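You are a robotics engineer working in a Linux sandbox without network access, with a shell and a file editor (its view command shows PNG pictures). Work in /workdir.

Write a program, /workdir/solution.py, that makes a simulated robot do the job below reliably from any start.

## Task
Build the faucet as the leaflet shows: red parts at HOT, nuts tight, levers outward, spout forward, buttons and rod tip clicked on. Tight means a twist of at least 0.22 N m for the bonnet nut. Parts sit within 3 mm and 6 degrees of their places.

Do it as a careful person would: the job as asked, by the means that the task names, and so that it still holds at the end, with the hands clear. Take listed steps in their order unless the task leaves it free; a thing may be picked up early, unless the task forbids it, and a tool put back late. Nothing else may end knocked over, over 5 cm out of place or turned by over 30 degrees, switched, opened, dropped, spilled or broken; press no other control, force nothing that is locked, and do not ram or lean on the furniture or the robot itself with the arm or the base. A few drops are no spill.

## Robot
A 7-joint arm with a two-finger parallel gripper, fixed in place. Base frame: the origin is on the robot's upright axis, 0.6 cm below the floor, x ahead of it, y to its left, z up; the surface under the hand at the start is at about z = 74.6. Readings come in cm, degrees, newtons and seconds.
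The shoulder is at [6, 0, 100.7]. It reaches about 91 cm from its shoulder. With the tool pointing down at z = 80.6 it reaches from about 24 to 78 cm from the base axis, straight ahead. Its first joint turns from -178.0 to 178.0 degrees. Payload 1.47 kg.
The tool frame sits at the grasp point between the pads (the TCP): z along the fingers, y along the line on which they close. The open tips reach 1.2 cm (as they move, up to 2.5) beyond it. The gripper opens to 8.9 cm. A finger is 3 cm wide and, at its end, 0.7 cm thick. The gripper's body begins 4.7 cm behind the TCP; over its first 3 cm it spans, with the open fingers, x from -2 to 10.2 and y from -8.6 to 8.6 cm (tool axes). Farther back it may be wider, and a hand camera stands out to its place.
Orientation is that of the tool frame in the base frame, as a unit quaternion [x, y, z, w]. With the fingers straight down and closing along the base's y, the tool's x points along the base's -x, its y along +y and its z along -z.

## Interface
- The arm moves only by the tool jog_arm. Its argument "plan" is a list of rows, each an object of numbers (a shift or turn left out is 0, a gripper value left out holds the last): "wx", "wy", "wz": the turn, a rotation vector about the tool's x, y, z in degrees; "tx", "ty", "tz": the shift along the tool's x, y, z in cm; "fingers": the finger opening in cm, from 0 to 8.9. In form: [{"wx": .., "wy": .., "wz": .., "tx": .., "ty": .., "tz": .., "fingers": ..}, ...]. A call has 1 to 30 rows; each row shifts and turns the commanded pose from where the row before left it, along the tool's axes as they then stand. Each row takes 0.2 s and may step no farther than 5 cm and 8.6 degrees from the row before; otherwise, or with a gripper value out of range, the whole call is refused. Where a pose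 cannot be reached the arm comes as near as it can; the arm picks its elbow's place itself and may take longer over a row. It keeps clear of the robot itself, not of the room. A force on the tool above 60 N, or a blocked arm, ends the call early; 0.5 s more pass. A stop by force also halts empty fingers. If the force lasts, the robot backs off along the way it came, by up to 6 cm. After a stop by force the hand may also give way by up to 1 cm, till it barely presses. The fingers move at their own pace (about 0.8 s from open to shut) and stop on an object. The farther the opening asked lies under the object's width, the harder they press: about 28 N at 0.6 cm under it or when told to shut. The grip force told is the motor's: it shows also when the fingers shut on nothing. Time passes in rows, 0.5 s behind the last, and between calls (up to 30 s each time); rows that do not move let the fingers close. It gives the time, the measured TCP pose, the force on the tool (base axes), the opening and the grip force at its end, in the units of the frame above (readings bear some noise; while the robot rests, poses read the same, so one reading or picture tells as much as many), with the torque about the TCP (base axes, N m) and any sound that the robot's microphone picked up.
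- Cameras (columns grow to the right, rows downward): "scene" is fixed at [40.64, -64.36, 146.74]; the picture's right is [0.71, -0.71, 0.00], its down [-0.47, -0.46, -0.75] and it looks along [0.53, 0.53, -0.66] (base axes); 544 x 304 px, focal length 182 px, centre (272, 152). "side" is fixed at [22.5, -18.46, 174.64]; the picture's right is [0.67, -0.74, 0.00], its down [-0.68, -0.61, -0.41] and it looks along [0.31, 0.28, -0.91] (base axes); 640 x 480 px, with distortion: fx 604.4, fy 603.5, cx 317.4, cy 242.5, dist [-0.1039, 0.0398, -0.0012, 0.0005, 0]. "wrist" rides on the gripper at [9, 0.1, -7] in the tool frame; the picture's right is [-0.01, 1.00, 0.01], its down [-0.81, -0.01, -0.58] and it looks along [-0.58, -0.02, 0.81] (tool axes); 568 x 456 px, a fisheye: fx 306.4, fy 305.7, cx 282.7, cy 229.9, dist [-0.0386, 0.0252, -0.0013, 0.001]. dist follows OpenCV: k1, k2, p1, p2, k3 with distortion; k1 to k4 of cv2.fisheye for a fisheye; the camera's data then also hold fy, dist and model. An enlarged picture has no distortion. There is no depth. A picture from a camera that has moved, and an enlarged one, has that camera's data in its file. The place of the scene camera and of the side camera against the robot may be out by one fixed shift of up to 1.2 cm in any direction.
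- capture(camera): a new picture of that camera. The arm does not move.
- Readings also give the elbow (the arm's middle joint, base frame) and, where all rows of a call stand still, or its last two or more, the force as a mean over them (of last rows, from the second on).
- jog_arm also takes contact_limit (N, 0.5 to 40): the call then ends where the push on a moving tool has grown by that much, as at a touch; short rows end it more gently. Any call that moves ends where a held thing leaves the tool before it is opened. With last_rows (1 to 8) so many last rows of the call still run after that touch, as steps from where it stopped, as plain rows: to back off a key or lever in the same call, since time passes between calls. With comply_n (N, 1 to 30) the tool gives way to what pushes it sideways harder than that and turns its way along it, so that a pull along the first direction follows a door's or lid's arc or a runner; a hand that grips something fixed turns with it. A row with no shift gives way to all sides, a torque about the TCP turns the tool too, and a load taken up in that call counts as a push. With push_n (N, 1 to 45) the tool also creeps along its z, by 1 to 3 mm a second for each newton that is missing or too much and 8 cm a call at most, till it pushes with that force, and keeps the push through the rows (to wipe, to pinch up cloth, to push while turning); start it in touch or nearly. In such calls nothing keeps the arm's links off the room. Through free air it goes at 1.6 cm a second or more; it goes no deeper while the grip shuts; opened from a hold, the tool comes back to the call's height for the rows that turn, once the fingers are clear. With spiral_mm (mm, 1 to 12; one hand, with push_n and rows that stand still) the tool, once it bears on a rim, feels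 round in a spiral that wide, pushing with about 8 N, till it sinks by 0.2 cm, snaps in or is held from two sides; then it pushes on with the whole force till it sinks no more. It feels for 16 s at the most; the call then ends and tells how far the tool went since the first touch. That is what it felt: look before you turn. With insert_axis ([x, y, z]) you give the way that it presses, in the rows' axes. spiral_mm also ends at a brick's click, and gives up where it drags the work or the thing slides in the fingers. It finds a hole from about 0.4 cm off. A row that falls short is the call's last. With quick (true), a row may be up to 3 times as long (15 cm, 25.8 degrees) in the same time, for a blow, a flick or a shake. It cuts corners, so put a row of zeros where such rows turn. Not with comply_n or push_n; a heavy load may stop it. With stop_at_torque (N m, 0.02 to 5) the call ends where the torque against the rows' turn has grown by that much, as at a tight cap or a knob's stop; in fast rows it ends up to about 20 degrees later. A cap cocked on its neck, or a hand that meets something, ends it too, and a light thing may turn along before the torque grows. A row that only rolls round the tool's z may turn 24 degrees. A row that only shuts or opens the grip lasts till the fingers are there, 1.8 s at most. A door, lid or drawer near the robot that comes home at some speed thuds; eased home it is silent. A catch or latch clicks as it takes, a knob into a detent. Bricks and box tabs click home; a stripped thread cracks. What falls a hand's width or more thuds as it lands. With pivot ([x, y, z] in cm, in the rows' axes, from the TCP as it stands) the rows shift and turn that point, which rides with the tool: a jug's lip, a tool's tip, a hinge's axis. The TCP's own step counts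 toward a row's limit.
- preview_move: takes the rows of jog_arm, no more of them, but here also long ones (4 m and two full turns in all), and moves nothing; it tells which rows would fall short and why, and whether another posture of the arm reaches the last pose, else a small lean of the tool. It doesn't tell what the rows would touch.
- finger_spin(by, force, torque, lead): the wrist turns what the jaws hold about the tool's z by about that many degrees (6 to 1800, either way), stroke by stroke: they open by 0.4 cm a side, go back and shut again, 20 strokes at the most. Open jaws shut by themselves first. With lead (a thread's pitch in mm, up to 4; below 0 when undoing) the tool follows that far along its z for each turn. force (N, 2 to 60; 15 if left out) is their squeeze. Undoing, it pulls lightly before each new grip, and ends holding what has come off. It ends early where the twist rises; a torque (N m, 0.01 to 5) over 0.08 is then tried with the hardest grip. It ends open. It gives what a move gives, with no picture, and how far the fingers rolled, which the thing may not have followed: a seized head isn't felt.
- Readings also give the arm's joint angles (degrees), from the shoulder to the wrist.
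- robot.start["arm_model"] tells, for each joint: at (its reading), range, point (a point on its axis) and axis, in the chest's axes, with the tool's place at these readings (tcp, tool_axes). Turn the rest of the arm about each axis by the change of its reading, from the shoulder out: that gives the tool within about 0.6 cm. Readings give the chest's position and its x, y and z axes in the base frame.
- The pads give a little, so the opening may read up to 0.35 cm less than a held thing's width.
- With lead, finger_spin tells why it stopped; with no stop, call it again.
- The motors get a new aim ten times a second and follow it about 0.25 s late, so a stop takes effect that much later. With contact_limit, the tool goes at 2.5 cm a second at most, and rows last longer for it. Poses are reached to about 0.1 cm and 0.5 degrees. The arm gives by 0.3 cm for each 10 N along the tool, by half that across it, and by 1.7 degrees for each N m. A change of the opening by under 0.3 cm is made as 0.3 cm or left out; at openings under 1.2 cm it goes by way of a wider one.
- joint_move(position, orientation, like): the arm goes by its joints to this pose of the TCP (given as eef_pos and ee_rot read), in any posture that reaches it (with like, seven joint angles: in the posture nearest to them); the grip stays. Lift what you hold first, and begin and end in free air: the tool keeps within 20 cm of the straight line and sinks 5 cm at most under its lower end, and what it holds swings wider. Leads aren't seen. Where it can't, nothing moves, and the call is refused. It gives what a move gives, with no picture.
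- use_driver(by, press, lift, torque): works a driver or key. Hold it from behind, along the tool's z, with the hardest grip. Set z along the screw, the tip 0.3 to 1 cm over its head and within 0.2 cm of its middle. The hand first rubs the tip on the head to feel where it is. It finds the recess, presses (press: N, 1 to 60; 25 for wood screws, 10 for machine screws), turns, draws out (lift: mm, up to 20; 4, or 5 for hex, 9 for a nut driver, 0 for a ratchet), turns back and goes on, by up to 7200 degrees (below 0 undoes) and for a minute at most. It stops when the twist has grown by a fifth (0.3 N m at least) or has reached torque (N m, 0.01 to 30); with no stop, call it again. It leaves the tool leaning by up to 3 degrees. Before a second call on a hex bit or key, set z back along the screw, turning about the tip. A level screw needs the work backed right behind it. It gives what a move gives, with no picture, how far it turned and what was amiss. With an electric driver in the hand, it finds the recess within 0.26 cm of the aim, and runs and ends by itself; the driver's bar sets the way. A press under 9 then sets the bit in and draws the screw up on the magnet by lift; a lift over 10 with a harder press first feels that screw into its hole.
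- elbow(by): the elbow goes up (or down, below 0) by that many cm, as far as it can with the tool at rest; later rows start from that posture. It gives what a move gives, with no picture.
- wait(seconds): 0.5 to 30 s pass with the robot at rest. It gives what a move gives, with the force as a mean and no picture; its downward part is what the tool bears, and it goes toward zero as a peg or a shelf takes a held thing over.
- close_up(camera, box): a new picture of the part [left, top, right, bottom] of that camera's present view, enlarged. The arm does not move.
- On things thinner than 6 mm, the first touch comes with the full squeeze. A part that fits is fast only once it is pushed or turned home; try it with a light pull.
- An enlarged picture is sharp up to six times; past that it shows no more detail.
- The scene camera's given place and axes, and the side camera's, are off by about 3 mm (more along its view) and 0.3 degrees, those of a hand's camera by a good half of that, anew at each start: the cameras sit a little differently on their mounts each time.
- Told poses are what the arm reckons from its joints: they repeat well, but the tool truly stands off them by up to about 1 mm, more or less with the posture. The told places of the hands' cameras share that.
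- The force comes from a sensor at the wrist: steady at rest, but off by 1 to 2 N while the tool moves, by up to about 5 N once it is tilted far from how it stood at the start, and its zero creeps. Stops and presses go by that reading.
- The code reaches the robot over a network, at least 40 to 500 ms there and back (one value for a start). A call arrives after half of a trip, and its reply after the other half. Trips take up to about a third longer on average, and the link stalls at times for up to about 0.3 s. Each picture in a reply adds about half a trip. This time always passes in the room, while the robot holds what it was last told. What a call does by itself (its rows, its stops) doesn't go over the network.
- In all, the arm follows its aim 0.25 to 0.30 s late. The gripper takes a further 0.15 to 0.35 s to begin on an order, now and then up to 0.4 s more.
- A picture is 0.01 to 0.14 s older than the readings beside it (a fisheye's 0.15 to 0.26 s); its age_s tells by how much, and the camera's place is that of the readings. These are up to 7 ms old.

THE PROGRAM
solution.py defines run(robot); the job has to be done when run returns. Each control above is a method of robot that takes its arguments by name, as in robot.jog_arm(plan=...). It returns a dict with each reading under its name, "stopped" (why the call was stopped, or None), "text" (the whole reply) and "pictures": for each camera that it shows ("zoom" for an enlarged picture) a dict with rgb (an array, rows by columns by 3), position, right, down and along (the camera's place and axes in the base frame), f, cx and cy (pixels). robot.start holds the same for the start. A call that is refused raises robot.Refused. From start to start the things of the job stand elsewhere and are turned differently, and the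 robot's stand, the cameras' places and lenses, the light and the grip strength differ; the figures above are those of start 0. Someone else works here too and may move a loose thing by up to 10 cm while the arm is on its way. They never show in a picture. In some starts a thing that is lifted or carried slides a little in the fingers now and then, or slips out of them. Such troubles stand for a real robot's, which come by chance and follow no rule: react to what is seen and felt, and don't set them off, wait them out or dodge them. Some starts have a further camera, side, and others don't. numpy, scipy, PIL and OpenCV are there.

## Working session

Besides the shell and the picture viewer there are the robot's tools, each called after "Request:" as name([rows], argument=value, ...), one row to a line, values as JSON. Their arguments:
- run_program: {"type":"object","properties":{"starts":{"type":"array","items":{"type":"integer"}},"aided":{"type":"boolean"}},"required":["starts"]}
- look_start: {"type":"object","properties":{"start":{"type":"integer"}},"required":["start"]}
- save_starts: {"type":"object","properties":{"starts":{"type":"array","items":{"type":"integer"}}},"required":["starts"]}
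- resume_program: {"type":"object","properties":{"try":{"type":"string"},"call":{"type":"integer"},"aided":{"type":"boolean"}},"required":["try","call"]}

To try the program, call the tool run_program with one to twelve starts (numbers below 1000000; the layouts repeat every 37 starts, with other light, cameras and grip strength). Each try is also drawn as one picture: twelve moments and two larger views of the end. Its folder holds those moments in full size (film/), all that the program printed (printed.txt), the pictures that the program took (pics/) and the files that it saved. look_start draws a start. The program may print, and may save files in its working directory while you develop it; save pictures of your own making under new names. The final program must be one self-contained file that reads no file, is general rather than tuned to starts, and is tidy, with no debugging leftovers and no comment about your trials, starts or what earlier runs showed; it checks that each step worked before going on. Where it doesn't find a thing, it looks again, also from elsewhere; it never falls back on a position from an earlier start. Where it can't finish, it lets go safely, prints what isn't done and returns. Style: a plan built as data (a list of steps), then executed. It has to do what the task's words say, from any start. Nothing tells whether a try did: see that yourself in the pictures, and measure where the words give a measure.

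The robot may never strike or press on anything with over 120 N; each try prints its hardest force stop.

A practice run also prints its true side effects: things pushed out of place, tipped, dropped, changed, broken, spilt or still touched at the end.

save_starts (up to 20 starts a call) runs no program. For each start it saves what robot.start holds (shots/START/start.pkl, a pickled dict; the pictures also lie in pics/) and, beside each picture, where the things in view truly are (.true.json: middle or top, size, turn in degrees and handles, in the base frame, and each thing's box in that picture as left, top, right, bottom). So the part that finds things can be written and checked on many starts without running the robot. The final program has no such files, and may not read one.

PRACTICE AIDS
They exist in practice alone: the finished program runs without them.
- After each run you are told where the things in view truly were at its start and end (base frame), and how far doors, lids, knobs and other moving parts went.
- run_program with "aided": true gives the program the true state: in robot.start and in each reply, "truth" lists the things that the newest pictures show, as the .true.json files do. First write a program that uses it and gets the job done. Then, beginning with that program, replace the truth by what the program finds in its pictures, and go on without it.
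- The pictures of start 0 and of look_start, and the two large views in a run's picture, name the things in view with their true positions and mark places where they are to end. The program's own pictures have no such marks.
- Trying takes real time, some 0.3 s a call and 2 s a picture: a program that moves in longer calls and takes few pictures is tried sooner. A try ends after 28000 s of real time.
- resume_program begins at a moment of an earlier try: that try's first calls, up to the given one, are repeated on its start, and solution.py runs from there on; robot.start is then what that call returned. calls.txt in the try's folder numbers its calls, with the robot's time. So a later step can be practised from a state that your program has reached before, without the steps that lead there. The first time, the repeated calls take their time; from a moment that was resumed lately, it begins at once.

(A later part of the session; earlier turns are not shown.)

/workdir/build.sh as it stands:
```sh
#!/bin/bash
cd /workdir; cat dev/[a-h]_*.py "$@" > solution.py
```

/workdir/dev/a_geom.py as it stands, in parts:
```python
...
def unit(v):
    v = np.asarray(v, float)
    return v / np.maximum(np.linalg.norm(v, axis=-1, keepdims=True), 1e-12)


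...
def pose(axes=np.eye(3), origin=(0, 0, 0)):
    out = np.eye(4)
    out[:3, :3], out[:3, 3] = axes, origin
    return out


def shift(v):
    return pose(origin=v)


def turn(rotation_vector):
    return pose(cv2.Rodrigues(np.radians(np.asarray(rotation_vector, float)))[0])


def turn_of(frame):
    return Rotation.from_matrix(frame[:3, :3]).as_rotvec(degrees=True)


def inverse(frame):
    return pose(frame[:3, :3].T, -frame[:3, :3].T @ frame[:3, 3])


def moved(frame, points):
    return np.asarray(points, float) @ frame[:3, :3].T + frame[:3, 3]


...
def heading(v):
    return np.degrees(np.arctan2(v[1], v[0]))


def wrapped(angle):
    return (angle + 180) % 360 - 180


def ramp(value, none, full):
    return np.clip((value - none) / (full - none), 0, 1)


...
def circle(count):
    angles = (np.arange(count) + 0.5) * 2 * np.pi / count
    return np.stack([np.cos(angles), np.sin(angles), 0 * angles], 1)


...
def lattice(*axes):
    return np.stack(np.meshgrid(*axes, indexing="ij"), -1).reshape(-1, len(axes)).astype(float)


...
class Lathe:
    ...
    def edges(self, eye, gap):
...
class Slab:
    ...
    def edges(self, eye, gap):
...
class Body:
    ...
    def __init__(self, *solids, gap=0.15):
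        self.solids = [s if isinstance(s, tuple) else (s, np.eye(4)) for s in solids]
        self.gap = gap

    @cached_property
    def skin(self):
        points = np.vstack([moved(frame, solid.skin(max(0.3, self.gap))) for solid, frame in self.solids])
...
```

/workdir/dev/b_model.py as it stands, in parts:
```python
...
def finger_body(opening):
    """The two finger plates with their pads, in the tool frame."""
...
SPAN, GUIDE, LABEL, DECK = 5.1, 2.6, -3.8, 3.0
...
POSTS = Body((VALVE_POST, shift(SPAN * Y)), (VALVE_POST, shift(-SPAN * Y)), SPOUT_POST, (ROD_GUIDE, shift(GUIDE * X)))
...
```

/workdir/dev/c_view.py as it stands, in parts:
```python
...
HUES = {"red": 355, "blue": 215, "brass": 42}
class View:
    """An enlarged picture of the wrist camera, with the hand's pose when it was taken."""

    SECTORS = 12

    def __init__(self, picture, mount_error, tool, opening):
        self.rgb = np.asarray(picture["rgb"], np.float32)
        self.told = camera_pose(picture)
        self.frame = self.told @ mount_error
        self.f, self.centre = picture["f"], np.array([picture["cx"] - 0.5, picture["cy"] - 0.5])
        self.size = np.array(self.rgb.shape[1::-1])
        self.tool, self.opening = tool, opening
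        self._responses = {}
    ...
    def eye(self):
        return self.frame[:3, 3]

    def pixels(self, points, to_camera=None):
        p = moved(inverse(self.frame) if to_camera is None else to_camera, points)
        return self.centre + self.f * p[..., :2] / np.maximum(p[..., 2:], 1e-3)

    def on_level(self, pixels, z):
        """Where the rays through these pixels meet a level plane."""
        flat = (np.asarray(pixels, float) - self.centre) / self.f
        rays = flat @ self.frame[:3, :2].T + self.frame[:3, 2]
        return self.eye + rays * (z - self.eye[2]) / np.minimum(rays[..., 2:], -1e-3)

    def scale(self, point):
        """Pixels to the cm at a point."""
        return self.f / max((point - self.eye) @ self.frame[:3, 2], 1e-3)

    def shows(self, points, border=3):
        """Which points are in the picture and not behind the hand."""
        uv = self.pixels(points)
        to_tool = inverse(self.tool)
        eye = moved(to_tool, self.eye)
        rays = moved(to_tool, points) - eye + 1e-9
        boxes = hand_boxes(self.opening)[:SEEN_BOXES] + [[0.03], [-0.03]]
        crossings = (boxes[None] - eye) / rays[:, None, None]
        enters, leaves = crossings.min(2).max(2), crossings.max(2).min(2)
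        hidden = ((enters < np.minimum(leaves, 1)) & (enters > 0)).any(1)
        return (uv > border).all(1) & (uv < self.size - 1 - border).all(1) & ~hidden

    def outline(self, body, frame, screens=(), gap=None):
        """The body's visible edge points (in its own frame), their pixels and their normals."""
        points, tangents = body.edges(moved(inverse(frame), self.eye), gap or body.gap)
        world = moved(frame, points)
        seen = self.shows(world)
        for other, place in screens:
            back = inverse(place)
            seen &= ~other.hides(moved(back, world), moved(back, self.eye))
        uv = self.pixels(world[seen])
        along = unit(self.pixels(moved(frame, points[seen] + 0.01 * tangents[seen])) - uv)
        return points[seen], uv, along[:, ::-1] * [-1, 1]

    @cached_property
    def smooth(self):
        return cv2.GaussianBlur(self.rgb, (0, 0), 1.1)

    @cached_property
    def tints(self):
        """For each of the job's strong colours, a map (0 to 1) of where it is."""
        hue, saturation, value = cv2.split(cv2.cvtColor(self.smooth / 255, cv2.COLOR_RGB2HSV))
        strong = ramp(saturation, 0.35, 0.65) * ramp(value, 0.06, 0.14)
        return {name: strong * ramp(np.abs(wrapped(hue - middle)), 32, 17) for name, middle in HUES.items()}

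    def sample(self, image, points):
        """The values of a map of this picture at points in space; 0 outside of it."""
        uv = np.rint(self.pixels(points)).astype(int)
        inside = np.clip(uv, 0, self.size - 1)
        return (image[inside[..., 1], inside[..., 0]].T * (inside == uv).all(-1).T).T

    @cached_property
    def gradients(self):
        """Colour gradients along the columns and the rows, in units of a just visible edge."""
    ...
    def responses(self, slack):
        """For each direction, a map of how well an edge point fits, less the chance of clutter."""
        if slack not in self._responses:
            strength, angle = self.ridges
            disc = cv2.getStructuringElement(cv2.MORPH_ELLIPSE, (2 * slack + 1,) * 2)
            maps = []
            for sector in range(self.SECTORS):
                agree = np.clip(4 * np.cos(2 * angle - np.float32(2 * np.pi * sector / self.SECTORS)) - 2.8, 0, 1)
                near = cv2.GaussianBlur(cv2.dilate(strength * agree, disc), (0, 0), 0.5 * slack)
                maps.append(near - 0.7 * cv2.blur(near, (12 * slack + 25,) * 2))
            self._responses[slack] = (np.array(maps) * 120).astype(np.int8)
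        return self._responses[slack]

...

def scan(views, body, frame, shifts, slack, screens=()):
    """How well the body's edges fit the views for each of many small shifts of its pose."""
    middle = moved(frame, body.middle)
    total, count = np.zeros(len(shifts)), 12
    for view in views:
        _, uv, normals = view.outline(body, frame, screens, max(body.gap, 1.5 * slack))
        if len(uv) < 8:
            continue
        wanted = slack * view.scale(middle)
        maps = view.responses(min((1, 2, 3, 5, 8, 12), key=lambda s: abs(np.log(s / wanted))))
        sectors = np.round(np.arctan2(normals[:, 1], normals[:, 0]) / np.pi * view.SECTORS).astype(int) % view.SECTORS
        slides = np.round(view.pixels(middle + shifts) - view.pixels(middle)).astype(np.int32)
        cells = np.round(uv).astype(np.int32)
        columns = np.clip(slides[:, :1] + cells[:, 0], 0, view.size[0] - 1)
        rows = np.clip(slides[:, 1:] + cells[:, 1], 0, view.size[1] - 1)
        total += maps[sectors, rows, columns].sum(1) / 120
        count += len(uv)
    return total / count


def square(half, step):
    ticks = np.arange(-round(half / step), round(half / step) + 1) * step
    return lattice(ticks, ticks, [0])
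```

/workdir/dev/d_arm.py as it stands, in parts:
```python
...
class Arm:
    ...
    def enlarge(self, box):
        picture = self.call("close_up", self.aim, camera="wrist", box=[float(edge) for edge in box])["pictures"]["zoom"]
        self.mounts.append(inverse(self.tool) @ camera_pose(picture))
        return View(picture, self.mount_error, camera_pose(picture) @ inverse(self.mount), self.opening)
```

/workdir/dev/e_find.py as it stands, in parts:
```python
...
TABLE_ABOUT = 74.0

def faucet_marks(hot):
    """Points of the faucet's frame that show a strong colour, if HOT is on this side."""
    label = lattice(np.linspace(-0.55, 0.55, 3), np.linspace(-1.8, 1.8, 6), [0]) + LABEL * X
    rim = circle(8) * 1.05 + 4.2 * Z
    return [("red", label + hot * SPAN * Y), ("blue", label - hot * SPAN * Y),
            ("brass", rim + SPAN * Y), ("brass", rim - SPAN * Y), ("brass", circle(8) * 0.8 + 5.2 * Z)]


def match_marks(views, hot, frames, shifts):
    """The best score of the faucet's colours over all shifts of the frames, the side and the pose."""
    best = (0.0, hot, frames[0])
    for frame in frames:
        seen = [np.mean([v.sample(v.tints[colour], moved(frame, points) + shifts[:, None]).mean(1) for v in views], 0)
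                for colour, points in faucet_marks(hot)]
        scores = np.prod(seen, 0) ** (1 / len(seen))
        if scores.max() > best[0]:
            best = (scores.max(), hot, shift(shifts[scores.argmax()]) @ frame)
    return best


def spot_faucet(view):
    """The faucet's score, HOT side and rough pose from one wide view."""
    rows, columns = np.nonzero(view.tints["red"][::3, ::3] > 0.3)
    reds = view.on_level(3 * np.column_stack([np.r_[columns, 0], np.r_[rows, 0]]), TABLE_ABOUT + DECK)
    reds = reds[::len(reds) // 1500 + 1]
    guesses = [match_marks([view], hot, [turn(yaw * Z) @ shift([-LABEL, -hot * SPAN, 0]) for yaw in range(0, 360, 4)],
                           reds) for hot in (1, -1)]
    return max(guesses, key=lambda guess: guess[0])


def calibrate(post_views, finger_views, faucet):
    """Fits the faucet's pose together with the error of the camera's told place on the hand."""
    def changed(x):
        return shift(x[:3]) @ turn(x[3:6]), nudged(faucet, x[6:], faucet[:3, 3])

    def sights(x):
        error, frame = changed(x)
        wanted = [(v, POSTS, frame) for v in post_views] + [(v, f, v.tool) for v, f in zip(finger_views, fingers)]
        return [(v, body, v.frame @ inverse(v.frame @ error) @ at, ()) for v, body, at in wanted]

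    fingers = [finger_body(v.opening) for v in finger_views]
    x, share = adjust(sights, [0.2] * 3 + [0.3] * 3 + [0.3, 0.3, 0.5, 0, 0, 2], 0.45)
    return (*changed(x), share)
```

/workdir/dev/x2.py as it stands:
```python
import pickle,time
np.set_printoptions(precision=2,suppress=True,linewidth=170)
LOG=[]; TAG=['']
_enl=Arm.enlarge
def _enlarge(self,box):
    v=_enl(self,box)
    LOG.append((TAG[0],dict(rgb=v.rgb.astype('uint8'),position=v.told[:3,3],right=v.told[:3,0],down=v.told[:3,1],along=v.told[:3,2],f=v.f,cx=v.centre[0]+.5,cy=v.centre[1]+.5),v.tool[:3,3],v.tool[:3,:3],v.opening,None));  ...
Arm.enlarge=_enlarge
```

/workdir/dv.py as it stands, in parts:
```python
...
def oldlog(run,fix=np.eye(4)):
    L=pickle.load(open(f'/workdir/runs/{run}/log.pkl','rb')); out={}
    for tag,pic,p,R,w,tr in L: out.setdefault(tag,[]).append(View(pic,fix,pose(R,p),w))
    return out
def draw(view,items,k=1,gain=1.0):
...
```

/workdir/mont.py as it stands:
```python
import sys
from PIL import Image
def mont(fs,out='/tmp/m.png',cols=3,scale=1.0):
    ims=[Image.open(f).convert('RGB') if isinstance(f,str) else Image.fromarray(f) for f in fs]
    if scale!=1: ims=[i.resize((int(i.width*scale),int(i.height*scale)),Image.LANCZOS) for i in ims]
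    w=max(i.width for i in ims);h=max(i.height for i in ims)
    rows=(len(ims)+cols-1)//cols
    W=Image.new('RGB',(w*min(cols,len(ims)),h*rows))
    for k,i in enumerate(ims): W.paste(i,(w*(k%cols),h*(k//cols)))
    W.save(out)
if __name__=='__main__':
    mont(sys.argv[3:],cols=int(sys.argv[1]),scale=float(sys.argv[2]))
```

Request:
run_program(starts=[2,3])

```text
start 2: the program crashed; ended at 6 s after 5 calls; force stops 0; side effects: none; picture: runs/016_start2/film.png
truly, at the start (base frame, cm): cover plate middle [26.0, 38.4, 73.9], turned -61.0 degrees; valve seat middle [15.0, 51.0, 73.7], turned -1.0 degrees; hot cartridge middle [53.2, 52.8, 75.4], turned -156.0 degrees; faucet handle middle [20.0, 78.3, 76.2], turned 160.0 degrees; valve seat middle [6.6, 55.9, 73.7], turned 130.0 degrees; cold cartridge middle [40.2, 55.0, 75.4], turned -10.0 degrees; faucet handle middle [33.8, 64.5, 76.2], turned 17.0 degrees; spout ring middle [8.9, 50.6, 73.5], turned 74.0 degrees; spout middle [60.0, 26.3, 74.3], turned 20.0 degrees; lift rod middle [56.0, 36.0, 77.8], turned 108.0 degrees; bonnet nut middle [40.3, 25.0, 73.8], turned -178.0 degrees; hot index button middle [48.1, 22.7, 73.8], turned -19.0 degrees; bonnet nut middle [43.4, 28.8, 73.8], turned -29.0 degrees; cold index button middle [35.8, 20.0, 73.8], turned -103.0 degrees; lift rod tip middle [0.0, 59.0, 73.9], turned -1.0 degrees; parts block middle [51.6, 37.1, 74.9], turned -19.0 degrees
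truly, at the end (base frame, cm): cover plate middle [26.0, 38.4, 73.9], turned -61.0 degrees; valve seat middle [15.0, 51.0, 73.7], turned -1.0 degrees; hot cartridge middle [53.2, 52.8, 75.4], turned -156.0 degrees; faucet handle middle [20.0, 78.3, 76.2], turned 160.0 degrees; valve seat middle [6.6, 55.9, 73.7], turned 130.0 degrees; cold cartridge middle [40.2, 55.0, 75.4], turned -10.0 degrees; faucet handle middle [33.8, 64.5, 76.2], turned 17.0 degrees; spout ring middle [8.9, 50.6, 73.5], turned 74.0 degrees; spout middle [60.0, 26.3, 74.3], turned 20.0 degrees; lift rod middle [56.0, 36.0, 77.8], turned 108.0 degrees; bonnet nut middle [40.3, 25.0, 73.8], turned -178.0 degrees; hot index button middle [48.1, 22.7, 73.8], turned -19.0 degrees; bonnet nut middle [43.4, 28.8, 73.8], turned -29.0 degrees; cold index button middle [35.8, 20.0, 73.8], turned -103.0 degrees; lift rod tip middle [0.0, 59.0, 73.9], turned -1.0 degrees; parts block middle [51.6, 37.1, 74.9], turned -19.0 degrees
Traceback (most recent call last):
  File "solution.py", line 821, in run
    a.travel(a.viewpoint(spot,42),above(100),WIDEST); v=a.look(spot,27); sc,hot,F=spot_faucet(v); print('spot',d,round(sc,2),hot,F[:3,3],heading(F[:3,0]))
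                                                        ~~~~~~^^^^^^^^^
  File "solution.py", line 748, in look
    return self.enlarge([*low, *np.clip(uv.max(0), low + 40, size)])
           ~~~~~~~~~~~~^^^^^^^^^^^^^^^^^^^^^^^^^^^^^^^^^^^^^^^^^^^^^
  File "solution.py", line 811, in _enlarge
    v=_enl(self,box)
  File "solution.py", line 752, in enlarge
    self.mounts.append(inverse(self.tool) @ camera_pose(picture))
                               ^^^^^^^^^
  File "solution.py", line 633, in tool
    return pose(Rotation.from_quat(self.state["ee_rot"]).as_matrix(), self.state["eef_pos"])
                                   ~~~~~~~~~~^^^^^^^^^^
KeyError: 'ee_rot'

start 3: the program crashed; ended at 7 s after 5 calls; force stops 0; side effects: none; picture: runs/016_start3/film.png
truly, at the start (base frame, cm): cover plate middle [31.5, 0.1, 74.6], turned -88.0 degrees; valve seat middle [35.0, -21.0, 74.4], turned 82.0 degrees; hot cartridge middle [40.9, -25.1, 76.1], turned 81.0 degrees; faucet handle middle [54.5, 20.6, 76.8], turned 115.0 degrees; valve seat middle [32.7, -13.9, 74.4], turned -13.0 degrees; cold cartridge middle [44.0, -11.5, 76.1], turned -100.0 degrees; faucet handle middle [60.5, 0.5, 76.8], turned -116.0 degrees; spout ring middle [55.9, 32.4, 74.1], turned 15.0 degrees; spout middle [49.4, -27.8, 75.3], turned 78.0 degrees; lift rod middle [55.0, -15.5, 78.5], turned -129.0 degrees; bonnet nut middle [33.3, -25.6, 74.5], turned -8.0 degrees; hot index button middle [31.0, 22.1, 74.5], turned -103.0 degrees; bonnet nut middle [38.0, 15.8, 74.5], turned -107.0 degrees; cold index button middle [27.8, -22.2, 74.5], turned -167.0 degrees; lift rod tip middle [44.7, 24.0, 74.6], turned 93.0 degrees; parts block middle [56.3, -15.3, 75.6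], turned -101.0 degrees
truly, at the end (base frame, cm): cover plate middle [31.5, 0.1, 74.6], turned -88.0 degrees; valve seat middle [35.0, -21.0, 74.4], turned 82.0 degrees; hot cartridge middle [40.9, -25.1, 76.1], turned 81.0 degrees; faucet handle middle [54.5, 20.6, 76.8], turned 115.0 degrees; valve seat middle [32.7, -13.9, 74.4], turned -13.0 degrees; cold cartridge middle [44.0, -11.5, 76.1], turned -100.0 degrees; faucet handle middle [60.5, 0.5, 76.8], turned -116.0 degrees; spout ring middle [55.9, 32.4, 74.1], turned 15.0 degrees; spout middle [49.4, -27.8, 75.3], turned 78.0 degrees; lift rod middle [55.0, -15.5, 78.5], turned -129.0 degrees; bonnet nut middle [33.3, -25.6, 74.5], turned -8.0 degrees; hot index button middle [31.0, 22.1, 74.5], turned -103.0 degrees; bonnet nut middle [38.0, 15.8, 74.5], turned -107.0 degrees; cold index button middle [27.8, -22.2, 74.5], turned -167.0 degrees; lift rod tip middle [44.7, 24.0, 74.6], turned 93.0 degrees; parts block middle [56.3, -15.3, 75.6], turned -101.0 degrees
Traceback (most recent call last):
  File "solution.py", line 821, in run
    a.travel(a.viewpoint(spot,42),above(100),WIDEST); v=a.look(spot,27); sc,hot,F=spot_faucet(v); print('spot',d,round(sc,2),hot,F[:3,3],heading(F[:3,0]))
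                                                        ~~~~~~^^^^^^^^^
  File "solution.py", line 748, in look
    return self.enlarge([*low, *np.clip(uv.max(0), low + 40, size)])
           ~~~~~~~~~~~~^^^^^^^^^^^^^^^^^^^^^^^^^^^^^^^^^^^^^^^^^^^^^
  File "solution.py", line 811, in _enlarge
    v=_enl(self,box)
  File "solution.py", line 752, in enlarge
    self.mounts.append(inverse(self.tool) @ camera_pose(picture))
                               ^^^^^^^^^
  File "solution.py", line 633, in tool
    return pose(Rotation.from_quat(self.state["ee_rot"]).as_matrix(), self.state["eef_pos"])
                                   ~~~~~~~~~~^^^^^^^^^^
KeyError: 'ee_rot'
```

```bash
cd /workdir && sed -i 's/picture = self.call("close_up", self.aim, camera="wrist", box/picture = self.robot.close_up(camera="wrist", box/' dev/d_arm.py && ./build.sh dev/x2.py /tmp/e.py
```

```text
(no output)
```

Request:
run_program(starts=[2])

```text
start 2: the program crashed; ended at 36 s after 28 calls; force stops 0; side effects: none; picture: runs/017_start2/film.png
truly, at the start (base frame, cm): cover plate middle [26.0, 38.4, 73.9], turned -61.0 degrees; valve seat middle [15.0, 51.0, 73.7], turned -1.0 degrees; hot cartridge middle [53.2, 52.8, 75.4], turned -156.0 degrees; faucet handle middle [20.0, 78.3, 76.2], turned 160.0 degrees; valve seat middle [6.6, 55.9, 73.7], turned 130.0 degrees; cold cartridge middle [40.2, 55.0, 75.4], turned -10.0 degrees; faucet handle middle [33.8, 64.5, 76.2], turned 17.0 degrees; spout ring middle [8.9, 50.6, 73.5], turned 74.0 degrees; spout middle [60.0, 26.3, 74.3], turned 20.0 degrees; lift rod middle [56.0, 36.0, 77.8], turned 108.0 degrees; bonnet nut middle [40.3, 25.0, 73.8], turned -178.0 degrees; hot index button middle [48.1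, 22.7, 73.8], turned -19.0 degrees; bonnet nut middle [43.4, 28.8, 73.8], turned -29.0 degrees; cold index button middle [35.8, 20.0, 73.8], turned -103.0 degrees; lift rod tip middle [0.0, 59.0, 73.9], turned -1.0 degrees; parts block middle [51.6, 37.1, 74.9], turned -19.0 degrees
truly, at the end (base frame, cm): cover plate middle [26.0, 38.4, 73.9], turned -61.0 degrees; valve seat middle [15.0, 51.0, 73.7], turned -1.0 degrees; hot cartridge middle [53.2, 52.8, 75.4], turned -156.0 degrees; faucet handle middle [20.0, 78.3, 76.2], turned 160.0 degrees; valve seat middle [6.6, 55.9, 73.7], turned 130.0 degrees; cold cartridge middle [40.2, 55.0, 75.4], turned -10.0 degrees; faucet handle middle [33.8, 64.5, 76.2], turned 17.0 degrees; spout ring middle [8.9, 50.6, 73.5], turned 74.0 degrees; spout middle [60.0, 26.3, 74.3], turned 20.0 degrees; lift rod middle [56.0, 36.0, 77.8], turned 108.0 degrees; bonnet nut middle [40.3, 25.0, 73.8], turned -178.0 degrees; hot index button middle [48.1, 22.7, 73.8], turned -19.0 degrees; bonnet nut middle [43.4, 28.8, 73.8], turned -29.0 degrees; cold index button middle [35.8, 20.0, 73.8], turned -103.0 degrees; lift rod tip middle [0.0, 59.0, 73.9], turned -1.0 degrees
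spot 0 0.13 1 [31.03 47.49 77.  ] 56.0
spot -40 0.0 1 [ 3.8 -5.1  0. ] 0.0
spot 40 0.1 1 [30.54 48.28 77.  ] 56.0
spot -80 0.0 1 [ 3.8 -5.1  0. ] 0.0
spot 80 0.0 1 [ 3.8 -5.1  0. ] 0.0
Traceback (most recent call last):
  File "solution.py", line 825, in run
    a.travel(a.viewpoint(F[:3,3],25,sw,(-17,-10,0)),above(88),WIDEST); a.rest(); vs.append(a.look(moved(F,POSTS.skin),3))
             ~~~~~~~~~~~^^^^^^^^^^^^^^^^^^^^^^^^^^^
  File "solution.py", line 733, in viewpoint
    raise Setback("the camera can't be brought there")
<run_path>.Setback: the camera can't be brought there
```

```bash
cd /workdir && cat > /tmp/t.py <<'E'
from dv import *
L=oldlog('017_start2')['search']; v=L[0]
mont([v.rgb.astype('uint8'),(np.dstack([v.tints[k] for k in ('red','brass','blue')])*255).astype('uint8'),L[2].rgb.astype('uint8')])
E
./py /tmp/t.py
```

```text
(no output)
```

View /tmp/m.png

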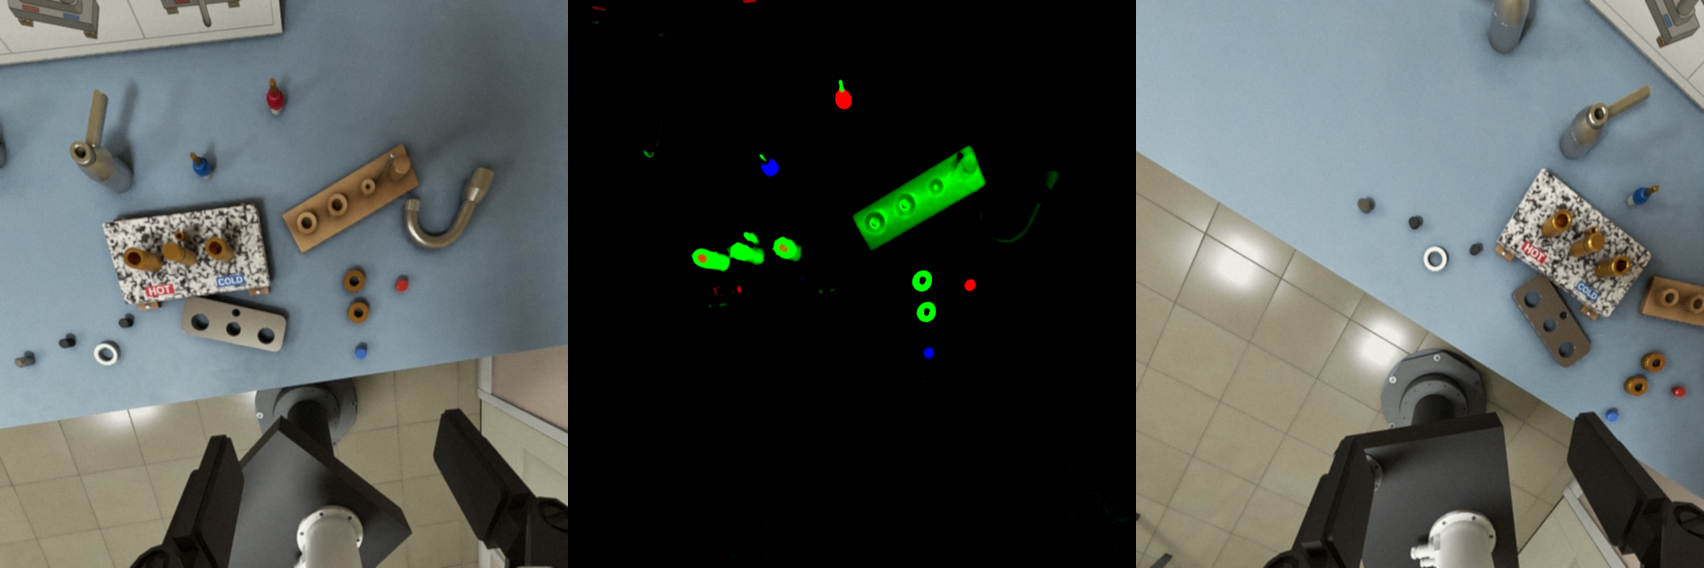

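```bash
cd /workdir && python3 - <<'E'
s=open('dev/c_view.py').read()
a=s.index("    @cached_property\n    def tints"); b=s.index("    def sample(")
s=s[:a]+'''    @cached_property
    def tints(self):
        """For each colour that matters in the job, a map (0 to 1) of where it is."""
        hue, saturation, value = cv2.split(cv2.cvtColor(self.smooth / 255, cv2.COLOR_RGB2HSV))
        strong = ramp(saturation, 0.35, 0.65) * ramp(value, 0.06, 0.14)
        warmth = np.log((self.smooth[..., 0] + 12) / (self.smooth[..., 2] + 12))
        tone, grain = np.log(value + 0.08), self.f / 80
        mottle = cv2.GaussianBlur(np.abs(tone - cv2.GaussianBlur(tone, (0, 0), grain)), (0, 0), grain)
        return {"warm": ramp(warmth, -0.1, 0.5), "cool": ramp(warmth, 0.1, -0.5), "speckled": ramp(mottle, 0.06, 0.16),
                **{name: strong * ramp(np.abs(wrapped(hue - middle)), 32, 17) for name, middle in HUES.items()}}

'''+s[b:]
open('dev/c_view.py','w').write(s)
s=open('dev/e_find.py').read()
a=s.index("def faucet_marks"); b=s.index("def match_marks")
s=s[:a]+'''def faucet_marks(hot):
    """Points of the faucet's frame that have a telling colour, if HOT is on this side."""
    label = lattice((-0.5, 0.5), np.linspace(-1.8, 1.8, 5), [0]) + LABEL * X
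    rim = circle(8) * 1.1 + 4.2 * Z
    return [("warm", label + hot * SPAN * Y), ("cool", label - hot * SPAN * Y),
            ("brass", rim + SPAN * Y), ("brass", rim - SPAN * Y), ("brass", circle(8) * 0.85 + 5.2 * Z),
            ("speckled", lattice((-3, 0, 4), [9.5], [0])), ("speckled", lattice((-3, 0, 4), [-9.5], [0]))]


'''+s[b:]
a=s.index("    rows, columns = np.nonzero(view.tints"); b=s.index("    return max(guesses")
s=s[:a]+'''    rows, columns = np.nonzero(view.tints["brass"][::2, ::2] > 0.5)
    tops = view.on_level(2 * np.column_stack([np.r_[columns, 0], np.r_[rows, 0]]), TABLE_ABOUT + DECK + 5.2)
    frames = [shift(-5.2 * Z) @ turn(yaw * Z) for yaw in range(0, 360, 5)]
    guesses = [match_marks([view], hot, frames, tops[::len(tops) // 2500 + 1]) for hot in (1, -1)]
'''+s[b:]
open('dev/e_find.py','w').write(s)
E
cat > /tmp/t.py <<'E'
from dv import *
for v in oldlog('017_start2')['search']:
    t=time.time(); s,h,F=spot_faucet(v); print(s,h,F[:3,3],heading(F[:3,0]),time.time()-t)
E
./py /tmp/t.py; sed -i 's/sc>.3/sc>.55/' /tmp/e.py;  ./build.sh dev/x2.py /tmp/e.py
```

```text
0.6574064 1 [30.141 47.54  77.   ] 55.0 0.8190903663635254
0.47845823 1 [49.678 29.108 77.   ] -59.99999999999999 0.8046057224273682
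0.62823707 1 [28.859 48.401 77.   ] 55.0 0.5363481044769287
0.4113301 -1 [46.482 27.491 77.   ] -149.99999999999997 0.31370997428894043
0.0 1 [ 0.   0.  -5.2] 0.0 0.07339906692504883
```

Request:
run_program(starts=[2])

```text
start 2: the program ran to its end; ended at 113 s after 116 calls; force stops 0; side effects: none; picture: runs/018_start2/film.png
truly, at the start (base frame, cm): cover plate middle [26.0, 38.4, 73.9], turned -61.0 degrees; valve seat middle [15.0, 51.0, 73.7], turned -1.0 degrees; hot cartridge middle [53.2, 52.8, 75.4], turned -156.0 degrees; faucet handle middle [20.0, 78.3, 76.2], turned 160.0 degrees; valve seat middle [6.6, 55.9, 73.7], turned 130.0 degrees; cold cartridge middle [40.2, 55.0, 75.4], turned -10.0 degrees; faucet handle middle [33.8, 64.5, 76.2], turned 17.0 degrees; spout ring middle [8.9, 50.6, 73.5], turned 74.0 degrees; spout middle [60.0, 26.3, 74.3], turned 20.0 degrees; lift rod middle [56.0, 36.0, 77.8], turned 108.0 degrees; bonnet nut middle [40.3, 25.0, 73.8], turned -178.0 degrees; hot index button middle [48.1, 22.7, 73.8], turned -19.0 degrees; bonnet nut middle [43.4, 28.8, 73.8], turned -29.0 degrees; cold index button middle [35.8, 20.0, 73.8], turned -103.0 degrees; lift rod tip middle [0.0, 59.0, 73.9], turned -1.0 degrees; parts block middle [51.6, 37.1, 74.9], turned -19.0 degrees
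truly, at the end (base frame, cm): cover plate middle [26.0, 38.4, 73.9], turned -61.0 degrees; valve seat middle [15.0, 51.0, 73.7], turned -1.0 degrees; hot cartridge middle [53.2, 52.8, 75.4], turned -156.0 degrees; faucet handle middle [20.0, 78.3, 76.2], turned 160.0 degrees; valve seat middle [6.6, 55.9, 73.7], turned 130.0 degrees; cold cartridge middle [40.2, 55.0, 75.4], turned -10.0 degrees; faucet handle middle [33.8, 64.5, 76.2], turned 17.0 degrees; spout ring middle [8.9, 50.6, 73.5], turned 74.0 degrees; spout middle [60.0, 26.3, 74.3], turned 20.0 degrees; lift rod middle [56.0, 36.0, 77.8], turned 108.0 degrees; bonnet nut middle [40.3, 25.0, 73.8], turned -178.0 degrees; hot index button middle [48.1, 22.7, 73.8], turned -19.0 degrees; bonnet nut middle [43.4, 28.8, 73.8], turned -29.0 degrees; cold index button middle [35.8, 20.0, 73.8], turned -103.0 degrees; lift rod tip middle [0.0, 59.0, 73.9], turned -1.0 degrees
spot 0 0.66 1 [30.14 47.54 77.  ] 55.0
marks 0.71 [30.29 48.99 74.98] 49.0
cal 0.22 [30.13 48.96 75.45] 50.4493131584729 [-0.28  0.15  0.57] [ 0.4   0.37 -0.99]
```

```bash
cd /workdir && cat > /tmp/t.py <<'E'
from dv import *
I=pickle.load(open('runs/018_start2/info.pkl','rb')); L=oldlog('018_start2',I['fix']); F=I['F']
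mont([draw(v,[(POSTS,F)]) for v in L['posts']]+[draw(v,[(finger_body(v.opening),v.tool)]) for v in L['fingers']]+[(np.dstack([L['posts'][1].tints[k] for k in ('speckled','brass','cool')])*255).astype('uint8')])
E
./py /tmp/t.py
```

```text
(no output)
```

View /tmp/m.png

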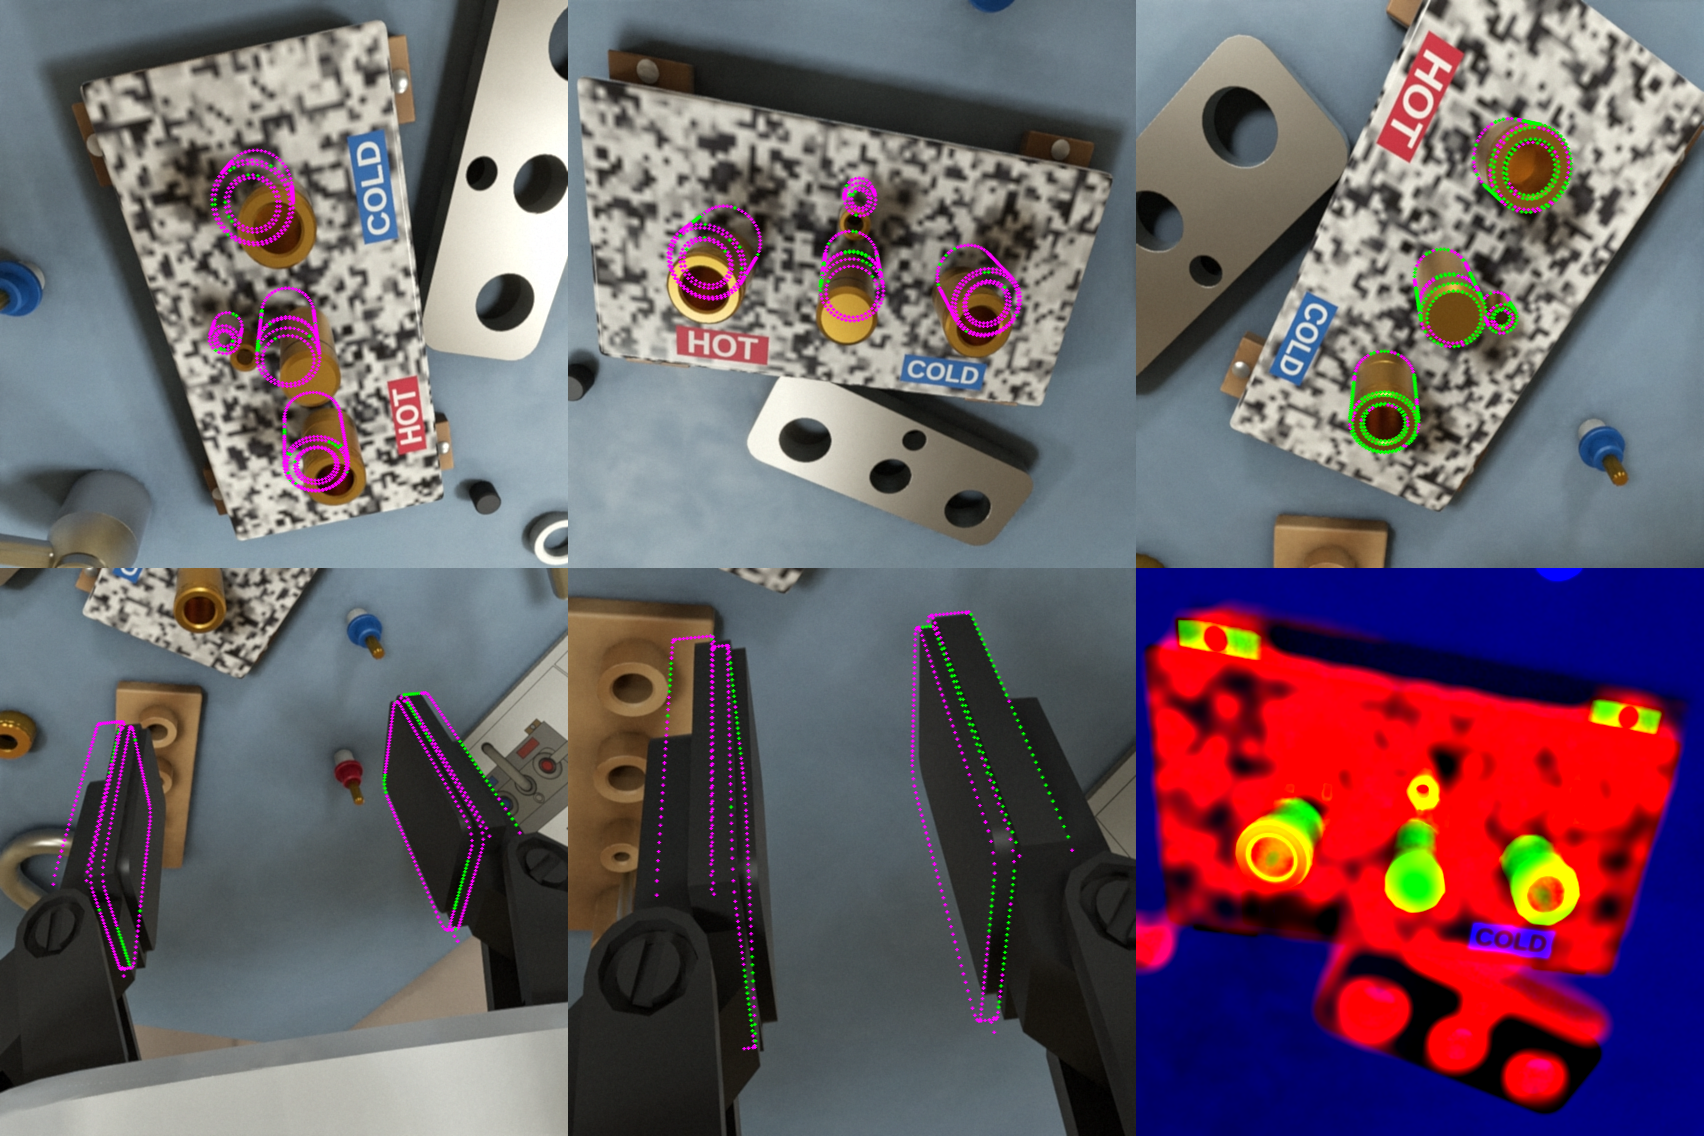

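```bash
cd /workdir && python3 - <<'E'
s=open('dev/a_geom.py').read()
s=s.replace('''        self.gap = gap

    @cached_property
    def skin(self):''','''        self.gap, self._sketches = gap, {}

    @cached_property
    def skin(self):''')
s=s.rstrip()+'''

    def sketch(self, eye, gap):
        """The edges as seen from about the eye's direction; these are kept for later."""
        key = (*np.round(unit(eye - self.middle) * 8), gap)
        if key not in self._sketches:
            points, tangents = self.edges(self.middle + 30 * unit(key[:3]), gap)
            apart = np.unique(np.round(points / (0.6 * gap)), axis=0, return_index=True)[1]
            self._sketches[key] = points[apart], tangents[apart]
        return self._sketches[key]


'''
open('dev/a_geom.py','w').write(s)
s=open('dev/c_view.py').read()
s=s.replace('''        points, tangents = body.edges(moved(inverse(frame), self.eye), gap or body.gap)''','''        eye = moved(inverse(frame), self.eye)
        points, tangents = body.sketch(eye, gap) if gap else body.edges(eye, body.gap)''')
s=s.replace('''            self._responses[slack] = (np.array(maps) * 120).astype(np.int8)''','''            maps = (np.array(maps) * 120).astype(np.int8)
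            maps[:, [0, -1]] = maps[:, :, [0, -1]] = self.UNSEEN
            self._responses[slack] = maps''')
s=s.replace("    SECTORS = 12\n","    SECTORS, UNSEEN = 12, -128\n")
s=s.replace('''    def shows(self, points, border=3):
        """Which points are in the picture and not behind the hand."""
        uv = self.pixels(points)
        to_tool''','''    def frames(self, points, border=3):
        """Which points lie within the picture."""
        uv = self.pixels(points)
        return (uv > border).all(-1) & (uv < self.size - 1 - border).all(-1)

    def past_hand(self, points):
        """Which points are not behind the hand."""
        to_tool''')
s=s.replace('''        hidden = ((enters < np.minimum(leaves, 1)) & (enters > 0)).any(1)
        return (uv > border).all(1) & (uv < self.size - 1 - border).all(1) & ~hidden
''','''        return ~((enters < np.minimum(leaves, 1)) & (enters > 0)).any(1)

    def shows(self, points):
        return self.frames(points) & self.past_hand(points)
''')
s=s.replace("        seen = self.shows(world)\n","        seen = self.past_hand(world) if gap else self.shows(world)\n")
a=s.index("def scan("); b=s.index("def square(")
s=s[:a]+'''def scan(views, body, frame, shifts, slack, screens=()):
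    """How well the body's edges fit the views for each of many shifts of its pose."""
    total, count = np.zeros(len(shifts)), 12
    for view in views:
        points, _, normals = view.outline(body, frame, screens, max(body.gap, 1.5 * slack))
        wanted = slack * view.scale(moved(frame, body.middle))
        maps = view.responses(min((1, 2, 3, 5, 8, 12), key=lambda s: abs(np.log(s / wanted))))
        sectors = np.round(np.arctan2(normals[:, 1], normals[:, 0]) / np.pi * view.SECTORS).astype(int) % view.SECTORS
        local, slides = moved(inverse(view.frame) @ frame, points), shifts @ view.frame[:3, :3]
        x, y, z = slides.T.astype(np.float32)[:, :, None] + local.T.astype(np.float32)[:, None]
        zoom = np.float32(view.f) / np.maximum(z, 1)
        columns, rows = (np.clip(p * zoom + np.float32(c + 0.5), 0, int(n) - 1).astype(np.int32)
                         for p, c, n in zip((x, y), view.centre, view.size))
        values = maps[sectors, rows, columns]
        seen = values != view.UNSEEN
        total, count = total + (values * seen).sum(1) / 120, count + seen.sum(1)
    return total / count


def best_fit(views, body, frames, shifts, slack, screens=()):
    """The best of all the shifts of all the frames, and its score."""
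    scores = np.array([scan(views, body, frame, shifts, slack, screens) for frame in frames])
    which, where = np.unravel_index(scores.argmax(), scores.shape)
    return shift(shifts[where]) @ frames[which], scores.max()


def ticks(half, step):
    return np.arange(-round(half / step), round(half / step) + 1) * step


def square(half, step):
    return lattice(ticks(half, step), ticks(half, step), [0])


'''
open('dev/c_view.py','w').write(s)
s=open('dev/e_find.py').read()
s=s.replace('''def calibrate(''','''def align_faucet(views, hot, frame):
    """The faucet's pose to a few millimetres, from near views and a rough pose."""
    _, _, frame = match_marks(views, hot, [frame @ turn(yaw * Z) for yaw in ticks(12, 3)],
                              lattice(ticks(2.5, 0.5), ticks(2.5, 0.5), ticks(3, 0.75)))
    for reach, step, swivel in ((1.8, 0.3, 2.5), (0.45, 0.15, 0.8)):
        frame, _ = best_fit(views, POSTS, [frame @ turn(yaw * Z) for yaw in ticks(3 * swivel, swivel)],
                            lattice(ticks(reach, step), ticks(reach, step), ticks(1.4 * reach, 2 * step)), step + 0.05)
    return frame


def calibrate(''')
open('dev/e_find.py','w').write(s)
E
cat > /tmp/t.py <<'E'
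from dv import *
L=oldlog('018_start2'); s,hot,F=spot_faucet(L['search'][-1]); vs,fs=L['posts'],L['fingers']
t=time.time(); F=align_faucet(vs,hot,F); print(F[:3,3],heading(F[:3,0]),time.time()-t); E=np.eye(4)
for k in range(3):
    e,F,sh=calibrate(vs,fs,F); E=E@e
    for v in vs+fs: v.frame=v.told@E
    print('cal',round(sh,2),F[:3,3],heading(F[:3,0]),E[:3,3],turn_of(E),time.time()-t)
mont([draw(v,[(POSTS,F)]) for v in L['posts']]+[draw(v,[(finger_body(v.opening),v.tool)]) for v in L['fingers']])
E
./py /tmp/t.py
```

```text
[29.541 48.74  76.55 ] 51.4 1.0174522399902344
cal 0.22 [29.521 48.746 76.212] 51.027131687870536 [-0.155  0.018  0.168] [ 0.394 -0.236 -0.182] 1.976675033569336
cal 0.57 [29.572 48.846 76.049] 49.57106490195896 [-0.366 -0.122 -0.239] [ 0.115 -0.004 -0.199] 2.8376216888427734
cal 0.59 [29.575 48.848 76.037] 49.41092982094053 [-0.346 -0.109 -0.222] [ 0.156 -0.081 -0.058] 3.751667022705078
```

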